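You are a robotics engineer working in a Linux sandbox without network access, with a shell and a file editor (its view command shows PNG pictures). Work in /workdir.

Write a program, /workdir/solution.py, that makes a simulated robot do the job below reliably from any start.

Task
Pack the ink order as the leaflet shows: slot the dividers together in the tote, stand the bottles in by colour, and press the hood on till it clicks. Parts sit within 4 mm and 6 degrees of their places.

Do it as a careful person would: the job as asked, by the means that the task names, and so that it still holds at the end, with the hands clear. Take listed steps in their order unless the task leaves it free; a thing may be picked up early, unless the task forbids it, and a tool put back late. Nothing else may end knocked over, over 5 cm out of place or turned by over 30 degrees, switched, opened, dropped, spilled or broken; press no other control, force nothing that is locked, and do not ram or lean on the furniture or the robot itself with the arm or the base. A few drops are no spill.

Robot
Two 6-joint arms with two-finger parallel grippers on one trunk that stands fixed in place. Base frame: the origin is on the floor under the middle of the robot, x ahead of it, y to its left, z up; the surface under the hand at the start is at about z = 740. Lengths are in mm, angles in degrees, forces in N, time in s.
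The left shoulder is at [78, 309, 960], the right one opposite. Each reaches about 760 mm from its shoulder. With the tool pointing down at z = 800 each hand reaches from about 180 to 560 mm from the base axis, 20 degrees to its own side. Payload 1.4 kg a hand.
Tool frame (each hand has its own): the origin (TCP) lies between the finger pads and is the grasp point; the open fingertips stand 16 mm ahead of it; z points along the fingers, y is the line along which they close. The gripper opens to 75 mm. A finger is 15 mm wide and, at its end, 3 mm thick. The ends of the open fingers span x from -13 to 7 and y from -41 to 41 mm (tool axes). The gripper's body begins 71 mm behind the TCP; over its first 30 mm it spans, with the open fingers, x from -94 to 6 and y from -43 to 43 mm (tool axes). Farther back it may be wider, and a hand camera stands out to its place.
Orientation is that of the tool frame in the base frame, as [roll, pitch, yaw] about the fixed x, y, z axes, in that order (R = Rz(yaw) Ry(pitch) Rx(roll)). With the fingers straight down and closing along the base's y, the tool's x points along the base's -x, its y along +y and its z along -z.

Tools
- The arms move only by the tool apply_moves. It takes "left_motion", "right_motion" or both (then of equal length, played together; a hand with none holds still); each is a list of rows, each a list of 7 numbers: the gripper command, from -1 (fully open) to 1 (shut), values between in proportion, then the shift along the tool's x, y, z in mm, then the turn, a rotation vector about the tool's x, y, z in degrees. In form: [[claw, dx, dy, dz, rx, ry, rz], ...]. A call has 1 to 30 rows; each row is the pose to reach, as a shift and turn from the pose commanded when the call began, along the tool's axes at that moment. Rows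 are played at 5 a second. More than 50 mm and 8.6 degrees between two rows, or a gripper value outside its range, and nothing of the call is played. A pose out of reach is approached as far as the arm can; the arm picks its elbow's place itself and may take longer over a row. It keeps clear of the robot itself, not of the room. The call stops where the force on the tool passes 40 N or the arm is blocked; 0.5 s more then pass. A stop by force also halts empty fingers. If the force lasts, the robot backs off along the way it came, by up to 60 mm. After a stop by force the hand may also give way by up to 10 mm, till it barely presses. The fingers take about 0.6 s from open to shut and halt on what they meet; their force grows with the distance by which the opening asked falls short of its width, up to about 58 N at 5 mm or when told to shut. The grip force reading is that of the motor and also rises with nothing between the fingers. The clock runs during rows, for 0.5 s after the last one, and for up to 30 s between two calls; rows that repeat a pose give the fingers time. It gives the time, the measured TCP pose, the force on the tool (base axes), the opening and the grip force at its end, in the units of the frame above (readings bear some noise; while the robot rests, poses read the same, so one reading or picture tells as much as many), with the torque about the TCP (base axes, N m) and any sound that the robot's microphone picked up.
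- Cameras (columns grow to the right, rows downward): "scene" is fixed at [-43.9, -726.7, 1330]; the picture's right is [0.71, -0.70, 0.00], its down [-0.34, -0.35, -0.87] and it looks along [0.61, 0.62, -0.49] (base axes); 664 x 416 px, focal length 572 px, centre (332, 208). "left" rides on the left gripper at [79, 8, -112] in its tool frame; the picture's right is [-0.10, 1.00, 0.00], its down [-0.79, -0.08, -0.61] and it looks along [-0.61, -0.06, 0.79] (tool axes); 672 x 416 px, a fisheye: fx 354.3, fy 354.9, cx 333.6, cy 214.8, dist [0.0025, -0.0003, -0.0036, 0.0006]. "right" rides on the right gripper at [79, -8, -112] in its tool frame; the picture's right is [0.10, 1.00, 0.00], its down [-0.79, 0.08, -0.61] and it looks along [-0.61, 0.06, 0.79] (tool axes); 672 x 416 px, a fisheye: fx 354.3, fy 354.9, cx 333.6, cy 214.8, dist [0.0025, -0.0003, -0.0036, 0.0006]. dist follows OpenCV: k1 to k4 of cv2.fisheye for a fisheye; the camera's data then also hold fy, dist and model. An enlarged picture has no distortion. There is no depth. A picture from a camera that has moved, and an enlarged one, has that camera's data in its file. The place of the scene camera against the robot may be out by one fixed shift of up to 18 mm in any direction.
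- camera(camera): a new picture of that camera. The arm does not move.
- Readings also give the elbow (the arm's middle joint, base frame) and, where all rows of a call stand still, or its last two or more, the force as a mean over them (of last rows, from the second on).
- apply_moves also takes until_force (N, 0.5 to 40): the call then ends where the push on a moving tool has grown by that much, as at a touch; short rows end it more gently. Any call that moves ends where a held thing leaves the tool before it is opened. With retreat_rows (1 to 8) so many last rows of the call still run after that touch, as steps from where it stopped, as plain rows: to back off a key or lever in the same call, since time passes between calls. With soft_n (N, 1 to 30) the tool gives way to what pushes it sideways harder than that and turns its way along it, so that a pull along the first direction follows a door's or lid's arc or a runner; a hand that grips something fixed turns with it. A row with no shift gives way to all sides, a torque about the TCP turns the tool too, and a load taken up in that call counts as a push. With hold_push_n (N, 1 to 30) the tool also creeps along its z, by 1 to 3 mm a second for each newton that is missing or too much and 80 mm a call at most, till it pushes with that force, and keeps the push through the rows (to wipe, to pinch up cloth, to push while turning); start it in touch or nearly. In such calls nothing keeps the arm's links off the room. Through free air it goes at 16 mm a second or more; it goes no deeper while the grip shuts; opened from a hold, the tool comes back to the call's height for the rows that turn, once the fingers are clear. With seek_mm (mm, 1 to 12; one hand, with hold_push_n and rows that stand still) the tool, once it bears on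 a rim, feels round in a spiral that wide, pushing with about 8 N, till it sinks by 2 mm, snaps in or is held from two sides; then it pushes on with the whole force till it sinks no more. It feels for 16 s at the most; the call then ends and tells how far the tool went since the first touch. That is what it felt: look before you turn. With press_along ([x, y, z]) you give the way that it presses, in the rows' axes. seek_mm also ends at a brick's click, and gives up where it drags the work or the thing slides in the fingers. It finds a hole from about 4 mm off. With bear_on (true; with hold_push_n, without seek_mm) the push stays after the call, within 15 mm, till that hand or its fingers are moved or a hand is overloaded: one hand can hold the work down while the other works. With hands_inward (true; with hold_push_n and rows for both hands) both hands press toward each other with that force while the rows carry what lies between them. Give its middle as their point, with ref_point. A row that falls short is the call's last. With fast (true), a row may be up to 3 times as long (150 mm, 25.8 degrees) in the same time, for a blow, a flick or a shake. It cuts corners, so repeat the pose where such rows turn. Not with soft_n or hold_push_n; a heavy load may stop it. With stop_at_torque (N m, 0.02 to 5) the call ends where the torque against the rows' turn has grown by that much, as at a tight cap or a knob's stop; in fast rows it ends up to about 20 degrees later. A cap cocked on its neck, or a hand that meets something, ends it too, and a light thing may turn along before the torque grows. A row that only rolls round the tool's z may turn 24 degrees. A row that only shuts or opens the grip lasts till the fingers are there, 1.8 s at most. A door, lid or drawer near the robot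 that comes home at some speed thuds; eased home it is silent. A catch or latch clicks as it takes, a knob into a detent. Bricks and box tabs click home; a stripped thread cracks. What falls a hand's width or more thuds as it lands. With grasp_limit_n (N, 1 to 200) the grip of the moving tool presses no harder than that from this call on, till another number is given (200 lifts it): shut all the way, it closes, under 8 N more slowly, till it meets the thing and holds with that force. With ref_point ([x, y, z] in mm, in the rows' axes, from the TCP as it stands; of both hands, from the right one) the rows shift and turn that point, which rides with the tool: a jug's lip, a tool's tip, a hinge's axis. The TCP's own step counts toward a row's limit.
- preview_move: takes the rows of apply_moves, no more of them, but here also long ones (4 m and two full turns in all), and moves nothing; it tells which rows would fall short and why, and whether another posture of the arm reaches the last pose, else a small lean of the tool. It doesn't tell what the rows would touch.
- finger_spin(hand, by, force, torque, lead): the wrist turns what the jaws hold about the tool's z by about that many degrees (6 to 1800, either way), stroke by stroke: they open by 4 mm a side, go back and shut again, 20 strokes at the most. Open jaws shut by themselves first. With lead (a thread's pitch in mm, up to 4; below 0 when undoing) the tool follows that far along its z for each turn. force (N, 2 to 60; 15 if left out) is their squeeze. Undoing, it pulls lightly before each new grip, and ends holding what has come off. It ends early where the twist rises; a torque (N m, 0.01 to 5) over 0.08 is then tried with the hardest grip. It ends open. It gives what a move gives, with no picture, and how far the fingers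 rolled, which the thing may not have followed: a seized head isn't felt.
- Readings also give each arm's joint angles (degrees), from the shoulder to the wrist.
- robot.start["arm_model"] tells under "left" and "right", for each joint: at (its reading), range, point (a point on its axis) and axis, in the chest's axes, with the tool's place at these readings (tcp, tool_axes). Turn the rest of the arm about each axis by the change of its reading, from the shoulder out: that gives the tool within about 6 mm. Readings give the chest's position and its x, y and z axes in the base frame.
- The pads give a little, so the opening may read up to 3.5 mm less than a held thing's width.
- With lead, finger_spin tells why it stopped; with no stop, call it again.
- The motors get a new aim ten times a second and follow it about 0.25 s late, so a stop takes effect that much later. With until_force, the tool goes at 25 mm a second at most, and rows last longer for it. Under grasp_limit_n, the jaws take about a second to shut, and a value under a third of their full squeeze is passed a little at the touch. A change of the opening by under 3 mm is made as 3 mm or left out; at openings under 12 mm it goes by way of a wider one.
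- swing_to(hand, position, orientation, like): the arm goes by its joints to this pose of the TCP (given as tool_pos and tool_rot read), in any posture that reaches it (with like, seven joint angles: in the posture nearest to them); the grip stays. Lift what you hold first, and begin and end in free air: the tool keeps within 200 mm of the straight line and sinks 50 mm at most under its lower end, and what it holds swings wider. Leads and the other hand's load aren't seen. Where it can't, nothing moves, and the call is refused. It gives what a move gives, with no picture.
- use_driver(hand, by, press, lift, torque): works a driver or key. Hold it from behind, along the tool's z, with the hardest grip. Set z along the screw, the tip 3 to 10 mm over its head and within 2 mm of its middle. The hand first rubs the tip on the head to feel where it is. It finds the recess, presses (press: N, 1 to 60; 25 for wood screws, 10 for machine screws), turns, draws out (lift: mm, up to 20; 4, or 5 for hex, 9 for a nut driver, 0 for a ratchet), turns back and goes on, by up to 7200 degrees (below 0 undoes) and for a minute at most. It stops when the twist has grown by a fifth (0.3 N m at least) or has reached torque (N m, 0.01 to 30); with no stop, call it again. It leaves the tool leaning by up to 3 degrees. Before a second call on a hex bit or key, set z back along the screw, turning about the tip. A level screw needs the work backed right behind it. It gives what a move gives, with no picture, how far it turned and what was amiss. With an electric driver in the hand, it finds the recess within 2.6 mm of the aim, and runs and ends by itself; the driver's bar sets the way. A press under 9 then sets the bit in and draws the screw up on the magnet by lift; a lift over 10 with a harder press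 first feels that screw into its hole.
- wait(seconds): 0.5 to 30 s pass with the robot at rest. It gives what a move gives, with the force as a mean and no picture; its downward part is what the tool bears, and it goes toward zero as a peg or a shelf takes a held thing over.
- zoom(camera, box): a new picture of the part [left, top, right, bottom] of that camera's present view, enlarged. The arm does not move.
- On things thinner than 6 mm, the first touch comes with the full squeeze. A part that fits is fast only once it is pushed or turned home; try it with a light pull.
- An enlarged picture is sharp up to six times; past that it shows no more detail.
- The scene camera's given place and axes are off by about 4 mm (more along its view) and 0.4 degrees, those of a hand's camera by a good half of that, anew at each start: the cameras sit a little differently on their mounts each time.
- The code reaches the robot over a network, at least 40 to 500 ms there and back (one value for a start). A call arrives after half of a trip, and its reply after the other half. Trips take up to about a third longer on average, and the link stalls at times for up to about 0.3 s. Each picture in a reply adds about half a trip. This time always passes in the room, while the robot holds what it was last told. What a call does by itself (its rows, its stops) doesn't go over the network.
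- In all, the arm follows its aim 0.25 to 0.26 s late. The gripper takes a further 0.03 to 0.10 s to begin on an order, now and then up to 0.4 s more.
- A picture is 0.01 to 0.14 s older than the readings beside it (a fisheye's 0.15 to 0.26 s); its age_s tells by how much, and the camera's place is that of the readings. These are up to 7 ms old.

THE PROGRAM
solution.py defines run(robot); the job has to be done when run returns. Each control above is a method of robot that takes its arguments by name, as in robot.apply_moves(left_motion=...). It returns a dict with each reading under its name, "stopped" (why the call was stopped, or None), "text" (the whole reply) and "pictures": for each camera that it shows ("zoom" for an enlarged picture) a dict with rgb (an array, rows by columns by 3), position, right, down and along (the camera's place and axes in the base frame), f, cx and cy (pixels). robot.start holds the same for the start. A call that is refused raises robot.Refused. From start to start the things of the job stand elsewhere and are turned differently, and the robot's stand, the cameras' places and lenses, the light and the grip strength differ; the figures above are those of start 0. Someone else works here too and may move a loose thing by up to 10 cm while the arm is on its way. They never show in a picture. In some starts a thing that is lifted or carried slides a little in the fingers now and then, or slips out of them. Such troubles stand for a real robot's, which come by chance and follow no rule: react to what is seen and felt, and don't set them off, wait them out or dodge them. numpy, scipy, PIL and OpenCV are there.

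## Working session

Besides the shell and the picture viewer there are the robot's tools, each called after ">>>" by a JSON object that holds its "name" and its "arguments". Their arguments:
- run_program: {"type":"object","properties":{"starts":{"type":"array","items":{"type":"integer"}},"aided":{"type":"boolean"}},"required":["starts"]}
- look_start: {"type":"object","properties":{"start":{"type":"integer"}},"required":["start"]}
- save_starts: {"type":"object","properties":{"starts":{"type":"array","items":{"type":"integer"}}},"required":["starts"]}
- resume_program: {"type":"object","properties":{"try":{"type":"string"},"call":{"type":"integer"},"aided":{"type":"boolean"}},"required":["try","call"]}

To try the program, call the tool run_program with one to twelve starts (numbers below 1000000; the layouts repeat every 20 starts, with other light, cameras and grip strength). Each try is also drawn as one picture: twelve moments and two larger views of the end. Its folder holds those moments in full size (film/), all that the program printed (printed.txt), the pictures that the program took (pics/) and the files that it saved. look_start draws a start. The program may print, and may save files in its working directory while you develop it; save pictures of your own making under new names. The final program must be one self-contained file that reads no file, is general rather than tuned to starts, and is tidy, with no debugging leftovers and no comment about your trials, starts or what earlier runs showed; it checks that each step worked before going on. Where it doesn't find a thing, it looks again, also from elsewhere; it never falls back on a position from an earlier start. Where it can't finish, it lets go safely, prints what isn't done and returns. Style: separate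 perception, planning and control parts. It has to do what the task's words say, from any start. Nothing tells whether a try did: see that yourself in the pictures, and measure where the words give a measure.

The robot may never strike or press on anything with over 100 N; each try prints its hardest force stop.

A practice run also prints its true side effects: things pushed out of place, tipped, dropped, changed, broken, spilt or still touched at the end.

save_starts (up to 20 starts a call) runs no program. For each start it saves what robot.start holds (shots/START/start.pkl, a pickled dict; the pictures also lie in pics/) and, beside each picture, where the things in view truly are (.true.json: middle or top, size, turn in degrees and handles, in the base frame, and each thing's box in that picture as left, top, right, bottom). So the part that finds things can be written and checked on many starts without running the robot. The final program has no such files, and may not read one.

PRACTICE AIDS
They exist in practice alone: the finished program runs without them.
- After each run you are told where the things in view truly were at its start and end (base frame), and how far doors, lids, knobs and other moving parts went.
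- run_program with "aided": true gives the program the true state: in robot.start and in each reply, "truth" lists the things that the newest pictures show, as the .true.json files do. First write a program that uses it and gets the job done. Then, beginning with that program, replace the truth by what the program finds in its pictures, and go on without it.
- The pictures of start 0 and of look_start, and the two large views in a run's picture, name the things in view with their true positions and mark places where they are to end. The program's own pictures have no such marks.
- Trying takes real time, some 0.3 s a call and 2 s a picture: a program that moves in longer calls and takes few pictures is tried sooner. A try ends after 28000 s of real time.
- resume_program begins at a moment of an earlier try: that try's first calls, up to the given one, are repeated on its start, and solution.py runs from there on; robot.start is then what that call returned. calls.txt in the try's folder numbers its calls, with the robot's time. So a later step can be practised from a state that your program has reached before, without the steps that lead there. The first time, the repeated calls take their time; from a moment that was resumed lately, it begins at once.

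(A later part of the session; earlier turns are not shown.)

```bash
cd /workdir && cat src/40_scene.py
```

```text
# =============================================================================
# Perception, part 2: where the hands and the things truly are.
# =============================================================================

class Failure(Exception):
    """A step that could not be done."""


class Calibration:
    """A Kalman filter over the errors of both arms' readings, with the tote as its landmark.

    An arm has an offset in each joint and one of the tool; the tote has x, y and yaw.
    """

    def __init__(self, linkages):
        self.linkages = linkages
        self.slices = {"left": slice(0, 12), "right": slice(12, 24)}
        self.state = np.r_[np.zeros(24), 540.0, -30.0, 0.0]
        self.doubt = np.diag(np.r_[np.tile([1, 3, 4, 4, 2, 3.5, 3, 3, 3, 0.5, 0.5, 0.5], 2), 45, 60, 6] ** 2)
        self.last = {side: linkage.at for side, linkage in linkages.items()}
        for side, y in (("left", 150), ("right", -150)):
            joints = linkages[side].solve(pose([480, y, 850], tool_rotation(0, 20)))[0]
            slopes = slopes_of(lambda change: self.tool(side, joints, change)[:3, 3], 27)
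            self._update(slopes, np.zeros(3), np.eye(3) * 6.0 ** 2)

    def tool(self, side, joints, change=0):
        errors = (self.state + change)[self.slices[side]]
        return nudge(self.linkages[side].forward(joints + errors[:6])[0], errors[6:])

    def tote(self, change=0):
        x, y, yaw = (self.state + change)[24:]
        return upright([x, y, TABLE], yaw)

    def joints(self, side, tools):
        """The readings at which the tool truly has these poses, and the room left to the limits."""
        linkage, errors = self.linkages[side], self.state[self.slices[side]]
        joints, slack = linkage.solve(np.asarray(tools) @ inverse(nudge(np.eye(4), errors[6:])))
        return joints - errors[:6], np.minimum(slack, linkage.room(joints - errors[:6]))

    def drift(self, side, joints):
        """The errors change a little with the posture, and the joints have some play."""
        moved = np.abs(joints - self.last[side])
        play = np.minimum(moved, [0.2, 0.1, 0.1, 0.1, 0.1, 0.1]) + 0.012 * moved + 0.02
        shift = 0.3 + 0.02 * np.linalg.norm(moved)
        index = np.arange(27)[self.slices[side]]
        self.doubt[index, index] += np.r_[play, [shift] * 3, [shift / 6] * 3] ** 2
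        self.last[side] = joints

    def expect(self, side, joints, mount, place=np.eye(4), on_tote=True):
        """The pose in the camera's frame of a place on the tote or in the room, and its slopes by the state."""
        def seen(change=0):
            where = self.tote(change) @ place if on_tote else place
            return inverse(self.tool(side, joints, change) @ mount) @ where

        self.drift(side, joints)
        expected = seen()
        return expected, slopes_of(lambda change: offset(expected, seen(change)), 27)

    def learn(self, side, joints, mount, fit):
        """Take in a fit of the tote."""
        noise = fit.doubt + np.diag([0.15, 0.15, 0.15, 0.05, 0.05, 0.05]) ** 2
        before, doubt = self.state.copy(), self.doubt.copy()
        for _ in range(3):
            self.doubt = doubt.copy()
            expected, slopes = self.expect(side, joints, mount)
            surprise = offset(expected, fit.frame) + slopes @ (self.state - before)
            self.state = before.copy()
            self._update(slopes, surprise, noise)

    def _update(self, slopes, surprise, noise):
        gain = self.doubt @ slopes.T @ np.linalg.inv(slopes @ self.doubt @ slopes.T + noise)
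        self.state = self.state + gain @ surprise
        self.doubt = self.doubt - gain @ slopes @ self.doubt
        self.doubt = (self.doubt + self.doubt.T) / 2


@dataclass(eq=False)
class Thing:
    name: str
    body: Body                  # its shape in pictures
    hull: Body                  # its shape as an obstacle
    place: np.ndarray           # its pose in its holder's frame
    holder: object = None       # a hand, the tote, the rack, or None for the table
    width: float = 0.0          # where it is gripped
    colour: int = OTHER
    sightings: int = 0          # how often a look over the table has found it

    @property
    def frame(self):
        return self.place if self.holder is None else self.holder.frame @ self.place

    @property
    def middle(self):
        return apply(self.frame, self.body.middle)

    def move_to(self, frame, holder=None):
        self.holder = holder
        self.place = frame if holder is None else inverse(holder.frame) @ frame


def new_bottle(colour, place, holder=None):
    return Thing(f"{COLOUR_NAMES[colour]} bottle", BOTTLES[colour], BOTTLE_HULL, place, holder, 2 * CAP_RADIUS, colour)


def is_lying(frame):
    return frame[2, 2] < 0.7


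def end_for_end(frame):
    """A lying bottle turned round about its label."""
    return frame @ pose([0, 0, 74], turn([180, 0, 0]))


class Tote:
    name, body, hull, holder, colour = "tote", TOTE, TOTE_HULL, None, OTHER

    def __init__(self, calibration):
        self.calibration = calibration

    @property
    def frame(self):
        return self.calibration.tote()


class Scene:
    """What is known of the things, and how pictures bring it up to date."""

    def __init__(self, calibration, hands):
        self.calibration, self.hands = calibration, hands
        self.tote = Tote(calibration)
        self.things = [self.tote]
        self.rack = Thing("rack", RACK, RACK_HULL, np.eye(4))
        self.hood = Thing("hood", HOOD, HOOD, np.eye(4), width=2 * HANDLE_SIZE[1])
        self.dividers = [Thing("long divider" if length == LONG else "short divider", DIVIDERS[length],
                               DIVIDERS[length], place, self.rack, 3.0)
                         for length, place in zip(RACK_LENGTHS, RACK_PLACES)]

    def add(self, *things):
        self.things += [thing for thing in things if thing not in self.things]

    def forget(self, *things):
        self.things = [thing for thing in self.things if thing not in things]

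    def bottles(self, colours=BOTTLES):
        return [thing for thing in self.things if thing.colour in colours]

    def bottle_in(self, cell):
        return next((bottle for bottle in self.bottles() if bottle.holder is self.tote
                     and np.linalg.norm(bottle.place[:2, 3] - cell[:2]) < PITCH / 2), None)

    def all_found(self):
        """Whether there is a bottle for each cell, with those that lie seen more than once."""
        return (all(len(self.bottles([colour])) == len(cells) for colour, cells in CELLS.items())
                and all(bottle.sightings > 1 for bottle in self.bottles() if is_lying(bottle.frame)))

    def is_packed(self, bottle):
        """Whether a bottle stands on the floor of a cell of its colour."""
        return bottle.holder is self.tote and bottle.place[2, 2] > np.cos(np.radians(5)) and any(
            np.abs(bottle.place[:3, 3] - cell).max() < 6 for cell in CELLS[bottle.colour])

    def hiding(self, hand, *apart):
        """The bodies that may hide something from a hand's camera, in the camera's frame."""
        to_camera = inverse(hand.camera)
        placed = [(hand_body(other.opening, 3 if other is hand else 4), to_camera @ other.frame)
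                  for other in self.hands.values()]
        return placed + [(thing.body, to_camera @ thing.frame) for thing in self.things if thing not in apart]

    @staticmethod
    def with_parts(thing, parts):
        return joined([(thing.body, np.eye(4))] + [(p.body, p.place) for p in parts]) if parts else thing.body

    def spread(self, hand, frame, own, on_tote):
        """The doubt about a thing's pose in a hand's picture: its own, and that about the hand."""
        place = inverse(self.tote.frame) @ frame if on_tote else frame
        slopes = self.calibration.expect(hand.side, hand.joints, hand.mount, place, on_tote)[1]
        return np.diag(np.square(own)) + slopes @ self.calibration.doubt @ slopes.T

    @staticmethod
    def fix_on_fingers(hand, view):
        """Correct the camera's place on a hand by where its picture shows the open fingers."""
        stated, body = inverse(hand.stated_mount), fingertips_body()
        fits = [fit_body(view, body, stated, [2, 2, 1.2, 0.1, 0.1, 0.1], reach=4.0, spacing=2.0,
                         start=nudge(stated, [x, y, 0, 0, 0, 0]))
                for x, y in itertools.product((-2.5, 0, 2.5), (-3, 0, 3))]
        hand.mount = inverse(max(fits, key=lambda fit: fit.support).frame)

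    def fix_on_tote(self, hand, view, least=0.36):
        """Correct a hand's readings by where its picture shows the tote.  Tells whether it does."""
        expected = inverse(hand.camera) @ self.tote.frame
        spread = self.spread(hand, self.tote.frame, [2, 2, 2, 0.6, 0.6, 0.6], True)
        parts = self.dividers if all(divider.holder is self.tote for divider in self.dividers) else []
        others, body = self.hiding(hand, self.tote, *parts), self.with_parts(self.tote, parts)
        fit = find_body(view, Body(body.solids + NEST.solids), expected, spread, others, max(least, 0.45))
        fit = fit_body(view, body, expected, spread, others + [(NEST, fit.frame)], 3.0, fit.frame)
        if fit.support < least or fit.points < 50:
            return False
        self.calibration.learn(hand.side, hand.joints, hand.mount, fit)
        return True

    def measure(self, hand, view, thing, own, least=0.4, guesses=None, tries=4, body=None):
        """Update a thing's pose from a hand's picture; own is the doubt about each guess at it."""
        parts = [divider for divider in self.dividers if divider.holder is thing]
        body = body or self.with_parts(thing, parts)
        others, marker = self.hiding(hand, thing, *parts), HANDLE if thing is self.hood else None
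        fit = max((find_body(view, body, inverse(hand.camera) @ guess,
                             self.spread(hand, guess, own, thing.holder is self.tote), others,
                             tries=tries, marker=marker) for guess in guesses or [thing.frame]),
                  key=lambda found: found.worth)
        if fit.support < least or fit.points < 15:
            return False
        thing.move_to(hand.camera @ fit.frame, thing.holder)
        return True

    def find_rack(self, hand, view):
        """The rack with the dividers that are in it, to the left of the tote."""
        beside = self.tote.frame @ pose([-10, 250, 0])
        for shift, own in (((0, 0), (35, 20)), ((-60, 40), (40, 40)), ((40, 60), (40, 40))):
            if self.measure(hand, view, self.rack, [*own, 1, 0.3, 0.3, 8], 0.48, [shifted(beside, [*shift, 0])]):
                self.add(self.rack, *(divider for divider in self.dividers if divider.holder is self.rack))
                return True
        return False

    def find_hood(self, hand, view):
        """The hood on the table, by its yellow handle."""
        count, _, stats, middles = cv2.connectedComponentsWithStats(
            (likeness(view.rgb, YELLOW) > 0.5).astype(np.uint8))
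        for blob in sorted(range(1, count), key=lambda index: -stats[index, cv2.CC_STAT_AREA])[:3]:
            spot = on_level(hand.camera, view.rays(middles[blob]), TABLE + HANDLE_CENTRE[2])
            if stats[blob, cv2.CC_STAT_AREA] < 150 or not 200 < spot[0] < 850:
                continue
            guesses = [upright([*spot[:2], TABLE], yaw) for yaw in range(-90, 90, 30)]
            if self.measure(hand, view, self.hood, [6, 6, 1, 0.3, 0.3, 10], 0.42, guesses, tries=2):
                self.add(self.hood)
                return True
        return False

    def find_bottles(self, hand, view, toppled=False):
        """Bring the bottles on the table up to date: add the new ones and forget those that are gone."""
        unseen = [bottle for bottle in self.bottles() if bottle.holder is None]
        taken = [(thing.hull, thing.frame) for thing in self.things if thing not in unseen]
        for colour, guess in bottle_guesses(view, hand.camera, toppled):
            middle = apply(guess, BOTTLE_HULL.middle)
            core = apply(guess, [(0, 0, z) for z in (20, 45, 70)])
            marks, share = (BOTTLE_FLANKS, 0.65) if is_lying(guess) else (BOTTLE_TOP, 0.6)
            if (any(body.clearance(apply(inverse(frame), core)).min() < 14 for body, frame in taken)
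                    or self.in_view(hand, view, apply(guess, marks), *unseen)[1].mean() < share):
                continue
            known = [old for old in unseen if np.linalg.norm(middle - old.middle) < 38]
            bottle = next((old for old in known if old.colour == colour), None) or new_bottle(colour, guess)
            own, guesses = (([1, 8, 6, 8, 0.3, 0.1], [guess, end_for_end(guess)]) if is_lying(guess)
                            else ([6, 6, 1, 0.3, 0.3, 0.1], [guess]))
            if self.measure(hand, view, bottle, own, 0.5, guesses, tries=0):
                bottle.sightings += 1
                taken.append((bottle.hull, bottle.frame))
                unseen = [old for old in unseen if old not in known]
                self.forget(*known)
                self.add(bottle)
        self.forget(*[bottle for bottle in unseen if self.colour_share(hand, view, bottle) < 0.35])

    def find_packed(self, hand, view):
        """Bring the bottles in the tote's cells up to date."""
        for cell in itertools.chain(*CELLS.values()):
            known = self.bottle_in(cell)
            missing = [colour for colour in BOTTLES if len(self.bottles([colour])) < len(CELLS[colour])]
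            for bottle in [known] if known else [new_bottle(colour, pose(cell), self.tote) for colour in missing]:
                share = self.colour_share(hand, view, bottle)
                if share > 0.6 and self.measure(hand, view, bottle, [1.5, 1.5, 0.3, 0.3, 0.3, 0.1], 0.4, tries=0):
                    self.add(bottle)
                    break
                if share < 0.35:
                    self.forget(bottle)

    def in_view(self, hand, view, points, *apart):
        """The points' pixels, and which of the points the picture shows."""
        seen = apply(inverse(hand.camera), points)
        pixels = view.project(seen)
        free = trace(self.hiding(hand, *apart), unit(seen))[0] > np.linalg.norm(seen, axis=1)
        return pixels, free & view.contains(pixels, 5) & (seen[:, 2] > 0)

    def colour_share(self, hand, view, bottle):
        """How much of a bottle's top has its colour in a picture; not a number if that is hidden."""
        pixels, shown = self.in_view(hand, view, apply(bottle.frame, BOTTLE_TOP), bottle)
        return view.likeness_at(pixels[None, shown], bottle.colour, 1.5).mean() if shown.mean() > 0.45 else np.nan


def bottle_guesses(view, camera, toppled):
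    """The poses on the table where the colours are those of a bottle, as (colour, pose), standing ones first."""
    grid = np.stack(np.meshgrid(np.arange(200, 800, 4), np.arange(-680, 400, 4), TABLE), -1)[:, :, 0]
    facing = np.arctan2(camera[1, 3] - grid[..., 1], camera[0, 3] - grid[..., 0])

    def ring(radius, height, angles):
        return [np.stack([radius * np.cos(a), radius * np.sin(a), height + 0 * a], -1)
                for a in facing + np.radians(angles)[:, None, None]]

    patterns = [(np.eye(4), [*BOTTLE_TOP, *ring(BOTTLE_RADIUS, 55, [-45, 0, 45])],
                 ring(BOTTLE_RADIUS, 44, [-45, 0, 45]) + ring(CAP_RADIUS + 4, BOTTLE_HEIGHT, [130, 180, 230]))]
    for heading in range(0, 360, 15) if toppled else ():
        frame = lying([0, 0, BOTTLE_RADIUS], heading)
        coloured = [(5, s * y, z) for y, z in ((12, 8), (14, 62), (8, 78), (7, 96)) for s in (-1, 1)]
        plain = [(20, 0, 37), (0, 0, 122), *[(0, s * y, z) for y, z in ((34, 60), (23, 98)) for s in (-1, 1)]]
        patterns.append((frame, apply(frame, coloured), apply(frame, plain)))
    scores = {colour: [] for colour in BOTTLES}
    for _, *parts in patterns:
        parts = [[view.project(apply(inverse(camera), grid + point)) for point in part] for part in parts]
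        for colour in BOTTLES:
            inside, beside = (np.mean([view.likeness_at(pixels, colour, 1.0) for pixels in part], 0) for part in parts)
            scores[colour].append(cv2.GaussianBlur(inside - 0.45 * beside, (0, 0), 0.7) * (inside > 0.6))
    for kind in (slice(0, 1), slice(1, None))[:1 + toppled]:
        found = []
        for colour, maps in scores.items():
            score, which = np.max(maps[kind], 0), np.argmax(maps[kind], 0)
            peaks = (score > 0) & (score == cv2.dilate(score, np.ones((7, 7))))
            found += [(merit, colour, shifted(patterns[kind][index][0], spot))
                      for merit, index, spot in zip(score[peaks], which[peaks], grid[peaks])]
        yield from (item[1:] for item in sorted(found, key=lambda item: -item[0])[:60])


def on_level(camera, rays, height):
    """Where rays from a camera meet a level plane."""
    rays = rays @ camera[:3, :3].T
    return camera[:3, 3] + rays * (height - camera[2, 3]) / np.minimum(rays[..., 2:], -1e-3)
```

```bash
cd /workdir && cat src/25_kinematics.py src/50_planning.py
```

```text
# =============================================================================
# The arms' kinematics.
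# =============================================================================

class Linkage:
    """One arm: a swivel, three parallel joints, a sideways wrist joint and a roll."""

    def __init__(self, start, side):
        model = start["arm_model"][side]
        used = np.linalg.norm(model["axis"], axis=1) > 0.5
        self.at, self.limits = np.array(model["at"])[used], np.array(model["range"])[used]
        self.points = np.array(model["point"])[used] + start["chest position"]
        self.axes = unit(np.array(model["axis"])[used])
        self.tool = pose(np.add(model["tcp"], start["chest position"]), nearest_rotation(model["tool_axes"]))
        _, shoulder, elbow, pitch, swing, roll = self.points
        wrist = roll + self.axes[5] * ((swing - roll) @ self.axes[5])
        self.wrist = apply(inverse(self.tool), wrist)
        self.lengths = np.linalg.norm(np.diff([shoulder, elbow, pitch, wrist], axis=0), axis=1)
        angles = self._angles(self.tool)[0]
        self.signs = np.sign(wrap(self._angles(self.forward(self.at + 1)[0])[0] - angles))
        self.zero = self.at - self.signs * angles

    def forward(self, joints):
        """The tool's pose, and each joint's point and axis."""
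        frame, points, axes = np.eye(4), [], []
        for point, axis, change in zip(self.points, self.axes, joints - self.at):
            points.append(apply(frame, point))
            axes.append(frame[:3, :3] @ axis)
            rotation = turn(axis * change)
            frame = frame @ pose(point - rotation @ point, rotation)
        return frame @ self.tool, np.array(points), np.array(axes)

    def _angles(self, tools):
        upper, lower, hand = self.lengths
        x, z = tools[..., :3, 0], tools[..., :3, 2]
        wrist = tools[..., :3, :3] @ self.wrist + tools[..., :3, 3]
        out = unit((wrist - self.points[0]) * [1, 1, 0])
        left = np.cross(UP, out)
        link = unit(z - left * np.sum(z * left, -1, keepdims=True))
        span = wrist - hand * link - self.points[1, 2] * UP - self.points[0] * [1, 1, 0]
        ahead = np.sum(span * out, -1) - np.hypot(*(self.points[1] - self.points[0])[:2])
        far = np.hypot(ahead, span[..., 2])
        bend = np.arccos(np.clip((far ** 2 - upper ** 2 - lower ** 2) / (2 * upper * lower), -1, 1))
        shoulder = np.arctan2(ahead, span[..., 2]) - np.arctan2(lower * np.sin(bend),
                                                                upper + lower * np.cos(bend))
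        pitch = np.pi / 2 - np.arctan2(link[..., 2], np.sum(link * out, -1))
        across = np.cross(link, left)
        angles = [np.arctan2(out[..., 1], out[..., 0]), shoulder, bend, pitch - shoulder - bend,
                  np.arcsin(np.sum(z * left, -1)),
                  np.arctan2(np.sum(np.cross(x, across) * z, -1), -np.sum(x * across, -1))]
        return np.degrees(np.stack(angles, -1)), upper + lower - far

    def solve(self, tools):
        """The joint angles for tool poses, and the reach that is left, in mm."""
        angles, slack = self._angles(np.asarray(tools))
        return wrap(self.signs * angles + self.zero), slack

    def room(self, joints):
        """The degrees left to the nearest joint limit, or to a nearly straight elbow."""
        to_limit = np.minimum(joints - self.limits[:, 0], self.limits[:, 1] - joints).min(-1)
        return np.minimum(2 * (to_limit - 1.5), joints[..., 2] - self.zero[2] - 19)


# =============================================================================
# Planning: grasps, clearances and paths.
# =============================================================================

AMPLE = 30.0            # a clearance beyond which more makes no difference
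FINGER_CREDIT = 9.0     # the fingers may come this much closer to things than the rest of the hand
RELAY_COST = 45.0       # of setting a bottle down on its way
BOTTLE_HANDS = {"right": 0, "left": 8}      # the cost of using each hand for a bottle
DIVIDER_OPENING, BOTTLE_OPENING, NARROW_OPENING, WIDE_OPENING, HOOD_OPENING = 18.0, 44.0, 38.0, 58.0, 36.0
TRUNK_FRONT = 200.0     # the tool stays ahead of this
# Changes of the joints that arch a path upward and tuck it in toward the shoulder, the smallest first.
DETOURS = sorted((np.array([0, -arch - tuck, 1.8 * tuck, -0.8 * tuck, 0, 0])
                  for tuck in (0, 6, 12, 20, 30) for arch in (0, 2, 4, 7, 10, 14)), key=lambda change: -change[1])


def obstacles(scene, *apart):
    """What a hand must keep clear of, as (body, pose) pairs."""
    placed = [(thing.hull, thing.frame) for thing in scene.things if thing not in apart]
    return placed + [(LEAFLET_HULL, scene.tote.frame)]


def partner_body(hand):
    return hand_body(hand.partner.opening, 10), hand.partner.frame


def clearance(frames, points, placed):
    """For each pose, the least distance of the points that ride on it from the table and the bodies."""
    frames = np.asarray(frames)
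    cloud = (points @ frames[:, :3, :3].transpose(0, 2, 1) + frames[:, None, :3, 3]).reshape(-1, 3)
    least = np.minimum(cloud[:, 2] - TABLE, AMPLE)
    for body, frame in placed:
        local = apply(inverse(frame), cloud)
        near = np.all((local > body.corners.min(0) - AMPLE) & (local < body.corners.max(0) + AMPLE), 1)
        if near.any():
            least[near] = np.minimum(least[near], body.clearance(local[near]))
    return least.reshape(len(frames), -1).min(1)


def hand_clearance(tools, opening, placed):
    fingers, rest = hand_probes(opening)
    return np.minimum(clearance(tools, fingers, placed) + FINGER_CREDIT, clearance(tools, rest, placed))


def within_reach(hand, tool, pivot, most=40):
    """The joints for a pose, tipped toward the robot about a pivot if it is out of reach, and that tip."""
    outward = unit((tool[:3, 3] - hand.linkage.points[0]) * [1, 1, 0])
    tips = np.arange(0, most + 0.1, 0.5)
    joints, room = hand.joints_for([turned_about(tool, pivot, tip * np.cross(outward, UP)) for tip in tips])
    first = np.flatnonzero(room >= 1)
    return (joints[first[0]], tips[first[0]]) if len(first) else (None, np.inf)


def straight_path(hand, *goals, pivot=(0, 0, 0), step=10.0):
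    """Joints along straight lines of the tool; pivot is in the tool frame."""
    tools = []
    for start, goal in zip((hand.frame, *goals), goals):
        change = offset(start, goal)
        count = int(max(np.linalg.norm(change[:3]), 3 * np.linalg.norm(change[3:])) / step) + 1
        tools += [nudge(start, change * share) for share in np.arange(1, count + 1) / count]
    path = [within_reach(hand, tool, apply(tool, pivot))[0] for tool in tools]
    if any(joints is None for joints in path):
        raise Failure(f"the {hand.side} hand cannot reach there")


def free_path(scene, hand, goal_joints):
    """Joints from here to the goal, by the least detour that clears the things."""
    start, load = hand.joints, hand.load
    placed = obstacles(scene, load) + [partner_body(hand)]
    change = offset(hand.frame, hand.tool_at(goal_joints))
    count = int(max(np.linalg.norm(change[:3]) / 18, np.linalg.norm(change[3:]) / 3.5,
                    np.abs(goal_joints - start).max() / 4)) + 3
    share = np.linspace(0, 1, count + 1)
    progress = (1 - np.cos(np.pi * share)) / 2
    best = (-np.inf, None)
    direct = start + np.outer(progress, goal_joints - start)
    high = hand.joints_for(pose([400, hand.linkage.points[0, 1], TABLE + 280], tool_rotation(0, 20)))[0]
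    upward = [(high - direct) * [0, 1, 1, 1, 1, 0] * part for part in (0.4, 0.7, 1)]
    for detour in DETOURS + upward:
        path = direct + np.minimum(1, 1.3 * np.sin(np.pi * share))[:, None] * detour
        if hand.linkage.room(path).min() < min(hand.linkage.room(direct).min(), 0):
            continue
        tools = np.array([hand.tool_at(joints) for joints in path])
        gaps = np.minimum(hand_clearance(tools, hand.opening, placed), tools[:, 0, 3] - TRUNK_FRONT)
        if load is not None:
            gaps = np.minimum(gaps, clearance(tools @ load.place, surface_points(load.hull), placed))
        wanted = np.minimum(22, np.minimum(gaps[0] - 2 + 90 * progress, gaps[-1] - 2 + 90 * (1 - progress)))
        shortfall = np.min(gaps - wanted)
        if shortfall >= 0:
            return path[1:]
        if shortfall > best[0]:
            best = (shortfall, path[1:])
    if best[0] < -16:
        raise Failure(f"the {hand.side} hand has no free way")
    return best[1]


def surface_points(body):
    return np.vstack([body.corners, Body.outline(body, None, 15.0)[0]])


@dataclass
class End:
    """Where a thing is taken from or put: the poses that will do, each with its cost."""
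    thing: object
    options: list
    top: float              # the hand must also reach the thing with its origin at this height
    others: tuple = ()      # obstacles besides the things


@dataclass
class Transfer:
    """One hand's way of taking a thing from where it is to a goal."""
    cost: float = np.inf
    hand: object = None
    thing: object = None
    source: np.ndarray = None   # the thing's pose, among those that look the same
    grip: np.ndarray = None     # the tool's pose in the thing's frame
    goal: np.ndarray = None
    opening: float = 0.0

    def poised(self, distance):
        """The tool's pose some way short of its grip on the thing."""
        tool = self.thing.frame @ self.grip
        return shifted(tool, distance * unit(UP - tool[:3, 1] * tool[2, 1]))

    def keep_turn(self, anchor):
        """Of the thing's newly measured pose, keep only where one of its points is."""
        shift = apply(self.thing.frame, anchor) - apply(self.source, anchor)
        self.thing.move_to(shifted(self.source, shift), self.thing.holder)


def alike(frame, yaws, cost=0.0):
    return [(nudge(frame, [0, 0, 0, 0, 0, yaw]), cost) for yaw in yaws]


def rate_end(scene, hand, end, grips, opening):
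    """For each grip the cost of the best option, by the room to move and to things, and that option."""
    frames, costs = (np.array(column) for column in zip(*end.options))
    tools = frames[:, None] @ np.array([grip for grip, _ in grips])
    raised = tools.copy()
    raised[..., 2, 3] += end.top - frames[:, None, 2, 3]
    joints, room = hand.joints_for(tools)
    room = np.minimum(room, hand.joints_for(raised)[1])
    gaps = np.zeros_like(room)
    if (room >= 1).any():
        gaps[room >= 1] = hand_clearance(tools[room >= 1], opening, [*obstacles(scene, end.thing), *end.others])
    costs = (costs[:, None] + np.where(gaps < 5, np.inf, 0.35 * np.maximum(24 - gaps, 0) ** 2)
             + 0.15 * np.maximum(22 - room, 0) ** 2
             + 0.04 * np.abs(joints[..., 5]) + 0.1 * np.abs(joints[..., 4] - 90))
    return costs.min(0), frames[costs.argmin(0)]


def plan_transfers(scene, hand_costs, sources, goals, grips, opening):
    """For each source and each goal the cheapest transfer; the grips come with their costs."""
    table = [[Transfer() for _ in goals] for _ in sources]
    for side, hand_cost in hand_costs.items():
        hand = scene.hands[side]
        rated = [[rate_end(scene, hand, end, grips, opening) for end in ends] for ends in (sources, goals)]
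        for (i, (taking, taken)), (j, (putting, put)) in itertools.product(*map(enumerate, rated)):
            costs = hand_cost + taking + putting + [cost for _, cost in grips]
            k = costs.argmin()
            if costs[k] < table[i][j].cost:
                table[i][j] = Transfer(costs[k], hand, sources[i].thing, taken[k], grips[k][0], put[k], opening)
    return table


def cheapest(*rows):
    return min(itertools.chain(*rows), key=lambda transfer: transfer.cost, default=Transfer())


def plan_route(scene, sources, stops, goals, hold, *relay_holds):
    """A bottle's transfer to a goal, or first to a stop on the table if that is better.

    A hold is a list of grips and the opening for them.
    """
    transfers = partial(plan_transfers, scene, BOTTLE_HANDS)
    direct = cheapest(*transfers(sources, goals, *hold))
    if direct.cost < RELAY_COST + 40:
        return direct
    onward = [cheapest(row).cost + RELAY_COST for row in transfers(stops, goals, *hold)]
    return cheapest([direct], *([replace(first, cost=first.cost + rest) for first, rest in zip(row, onward)]
                                for way in (hold, *relay_holds) for row in transfers(sources, stops, *way)))


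def free_spots(scene, radius, *apart):
    """Places on the table with nothing within a radius."""
    spots = np.array([(x, y, TABLE) for x in range(360, 561, 50) for y in range(-476, 477, 56)], float)
    gaps = [body.clearance(apply(inverse(frame), spots + 10 * UP)) for body, frame in obstacles(scene, *apart)]
    return spots[np.min(gaps, 0) > radius]


def plan_set_down(scene, hand):
    """A pose on the table for what a hand holds."""
    load = hand.load
    spots = free_spots(scene, np.linalg.norm(load.hull.corners[:, :2], axis=1).max() + 25, load)
    frames = [lying(spot + BOTTLE_RADIUS * UP, heading) @ upright([0, 0, -50], side) for spot in spots
              for heading in range(0, 360, 30) for side in (0, 180)] if load.colour in BOTTLES else []
    options = [(frame, 500) for frame in frames] + [option for spot in spots for option in alike(
        pose(spot), range(0, 360, 15), 0.1 * np.linalg.norm(spot - load.middle))]
    if options:
        costs, goals = rate_end(scene, hand, End(load, options, TABLE + 50), [(inverse(load.place), 0)], hand.opening)
        if np.isfinite(costs[0]):
            return goals[0]
    raise Failure(f"there is no place to set the {load.name} down")


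def plan_divider(scene, dividers, seat, length):
    """A divider is gripped on its top edge between the slots, by fingers that lean along it.

    Far away it may be let go once it is in its guides, and go in leaning toward the robot.
    """
    spots = {LONG: {-85: 12, -70: 9, -25: 0, -12: 3, 0: 8, 12: 3, 25: 0}, SHORT: {-60: 11, -50: 9, -3: 0}}[length]
    grips = [(pose([x, 0, DIVIDER_HEIGHT - 10], tool_rotation(0, lean)), cost + 0.5 * abs(lean - 20))
             for x, cost in spots.items() for lean in np.arange(5, 71, 2.5)]
    endings = [(0, 0, 0), (18, 0, 20), (34, 0, 30)]
    if length == LONG:
        endings += [(42, 0, 36)] + [(45, s * roll, 36 + 5 * roll) for roll in (4, 8, 10, 12) for s in (-1, 1)]
    options = [(frame @ pose([0, 0, height], turn([roll, 0, 0])), cost) for height, roll, cost in endings
               for frame, _ in alike(scene.tote.frame @ seat, (0, 180))]
    goal = End(None, options, TABLE + (TOTE_RIM if length == LONG else DIVIDER_TOP) + 5)
    sources = [End(divider, alike(divider.frame, (0, 180)), divider.frame[2, 3] + 20) for divider in dividers]
    return cheapest(*plan_transfers(scene, {"left": 0, "right": 25}, sources, [goal], grips, DIVIDER_OPENING))


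def standing_end(bottle, position, yaws=range(-90, 91, 10)):
    in_tote = position[2] > TABLE + TOTE_FLOOR / 2 and (bottle is None or bottle.holder is not None)
    return End(bottle, alike(pose(position), yaws), TABLE + (DIVIDER_TOP + 10 if in_tote else 20))


def lying_end(bottle, middle, headings):
    options = [(lying(middle, heading) @ upright(-BOTTLE_HULL.middle, side + roll), 0.01 * roll ** 2)
               for heading in headings for side in (0, 180) for roll in range(-36, 37, 12)]
    return End(bottle, options, middle[2] + 40)


CAP_GRIPS = [(pose(CAP_CENTRE + 3 * UP, tool_rotation(0, lean)), 0.025 * (lean - 20) ** 2)
             for lean in np.arange(10, 61, 2.5)]
SIDE_GRIPS = [(pose(CAP_CENTRE, tool_rotation(0, lean)) @ pose([0, 0, -7]), 0.1 * abs(lean - 60))
              for lean in (*range(-65, -34, 5), *range(35, 126, 5))]
BODY_GRIPS = [(pose([0, 0, z], tool_rotation(0, lean)) @ pose([0, 0, -6]), 40 + 0.2 * abs(lean - 110) + abs(z - 36))
              for z in (12, 36) for lean in range(70, 156, 7)]


def plan_bottle(scene, bottles, cells):
    """The next move of a standing bottle, toward the cell that is hardest to reach."""
    sources = [standing_end(bottle, bottle.frame[:3, 3]) for bottle in bottles]
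    goals = [standing_end(None, apply(scene.tote.frame, cell)) for cell in cells]
    for goal in goals:
        goal.thing = next((bottle for bottle in bottles if bottle.holder is scene.tote), None)
    table = plan_transfers(scene, BOTTLE_HANDS, sources, goals, CAP_GRIPS, BOTTLE_OPENING)
    hardest = np.argmax([cheapest(column).cost for column in zip(*table)])
    stops = [standing_end(None, spot) for spot in free_spots(scene, BOTTLE_RADIUS + 28)]
    return plan_route(scene, sources, stops, [goals[hardest]], (CAP_GRIPS, BOTTLE_OPENING))


def plan_raising(scene, bottle):
    """A lying bottle is gripped across its cap and stood up, or first laid down where that can be done."""
    heading = np.degrees(np.arctan2(bottle.frame[1, 2], bottle.frame[0, 2]))
    goals = [replace(standing_end(None, spot, range(-180, 180, 15)), thing=bottle)
             for spot in free_spots(scene, BOTTLE_RADIUS + 28, bottle)]
    stops = [lying_end(bottle, spot + BOTTLE_RADIUS * UP, [way])
             for spot in free_spots(scene, BOTTLE_HEIGHT / 2 + 25, bottle)[:14] for way in range(-90, 91, 45)]
    return plan_route(scene, [lying_end(bottle, bottle.middle, [heading])], stops, goals,
                      (SIDE_GRIPS, NARROW_OPENING), (BODY_GRIPS, WIDE_OPENING))


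def plan_clearing(scene, bottle):
    """Take the nearest standing bottle that can be moved away from one that cannot be got at."""
    def distance(position):
        return np.linalg.norm(position[:2] - apply(bottle.frame, CAP_CENTRE)[:2])

    near = sorted((other for other in scene.bottles() if other.holder is None and other is not bottle
                   and not is_lying(other.frame) and distance(other.middle) < 170), key=lambda b: distance(b.middle))
    goals = [standing_end(None, spot) for spot in free_spots(scene, BOTTLE_RADIUS + 28) if distance(spot) > 190]
    sources = [standing_end(other, other.frame[:3, 3]) for other in near]
    table = plan_transfers(scene, BOTTLE_HANDS, sources, goals, CAP_GRIPS, BOTTLE_OPENING)
    return next((plan for plan in map(cheapest, table) if plan.hand), Transfer())


def plan_hood(scene):
    """The hood is gripped across its handle, by fingers that lean along it."""
    grips = [(pose([x, 0, HOOD_SIZE[2] + 18], tool_rotation(0, lean)), 0.4 * abs(x) + 0.5 * abs(lean - 15))
             for x in (0, -10, -18) for lean in np.arange(5, 76, 2.5)]
    source = End(scene.hood, alike(scene.hood.frame, (0, 180)), scene.hood.frame[2, 3] + 30)
    goal = End(scene.hood, alike(scene.tote.frame @ HOOD_SEAT, (0, 180)), TABLE + TOTE_FLOOR + BOTTLE_HEIGHT + 14)
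    return cheapest(*plan_transfers(scene, {"left": 0, "right": 8}, [source], [goal], grips, HOOD_OPENING))


def plan_press(scene, hands, point, others=()):
    """One of the hands, and its pose with the shut fingertips on a point."""
    grips = [(pose(rotation=tool_rotation(0, lean)) @ pose(-FINGERTIP), abs(lean - 10.0))
             for lean in np.arange(5, 51, 2.5)]
    end = End(None, alike(pose(point + 10 * UP), np.arange(-60, 61, 5)), point[2] + 25, others)
    best = cheapest(*plan_transfers(scene, {hand.side: 0 for hand in hands}, [end], [end], grips, 0))
    if best.hand is None:
        raise Failure("no hand can press there")
    return best.hand, shifted(best.goal @ best.grip, -10 * UP)


@dataclass
class Gate:
    """A level that a point of a thing has to pass on its way in; poses are in the tote's frame."""
    key: list               # that point, in the thing's frame
    goal: np.ndarray        # the thing's pose as it passes
    tolerances: list = ()   # of its shift and turn about the point; the third is for the hovering height
    way: list = ()          # or else the poses by which it feels its way through
    aim: float = -7.0       # the height to go for
    passed: float = -2.0    # the height that counts as through


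def divider_gates(seat, length, roll):
    """A divider goes in with its front raised and a little ahead, is drawn back to the wall, and is levelled."""
    end = length / 2

    def tipped(along, ahead, level, tip):
        lifted = seat @ pose([ahead + along, 0, level - TOTE_FLOOR], turn([roll, 0, 0]) @ turn([0, -tip, 0]))
        return lifted @ pose([-along, 0, 0])

    if length == LONG:
        first = Gate([-end, 0, 0], tipped(-end, 3, TOTE_RIM, 4), [2, 1.5, 3, 2, 1.3, 0.9])
        stations = [(-4, 3, 3.2), (-3, -7, 0.5) if abs(roll) > 5 else (-3, -12, 1)]
    else:
        first = Gate([0, 0, 0], tipped(0, 4.5, DIVIDER_TOP, 5.5), [2.5, 1.5, 3, 1.5, 2, 1.5])
        stations = [(4, 4, 5), (-4, 2, 4.5), (-3, -14, 2)]
    way = [tipped(end, ahead, TOTE_RIM + level, tip) for ahead, level, tip in stations]
    return [first, Gate([end, 0, 0], tipped(end, 0, TOTE_RIM, 0), way=way)]


def mouth_gate(seat):
    return Gate([0, 0, 0], shifted(seat, DIVIDER_HEIGHT * UP), [1.1, 1.1, 3, 2, 2, 30])


def floor_gate(seat):
    return Gate([0, 0, 0], seat, [1.0, 1.0, 4, 1.2, 1.2, 30], aim=-1.0, passed=3.0)


def hood_gates(seat, corner):
    """The hood goes on with one corner lowered and a little outside, is drawn against the tote, and is levelled."""
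    outward = np.array([*corner, 0])
    key = outward * [TOTE_OUTSIDE[1], TOTE_OUTSIDE[0], 0]

    def tipped(outside, level, share):
        shift = outside * outward + (level + TOTE_RIM - TOTE_FLANGE) * UP
        return seat @ pose(key + shift, turn(share * np.cross(UP, outward * [4.7, 6.7, 0]))) @ pose(-key)

    stations = [(4.5, -7, 1), (-4.5, -7.5, 1), (-4, -9, 0.35), (-2, -13, 0)]
    return [Gate(key, tipped(4.5, 0, 1), [2.5, 2.5, 3, 1.5, 1.5, 1.2]),
            Gate(-key, tipped(0, 0, 0), way=[tipped(*station) for station in stations], passed=-6.0)]
```

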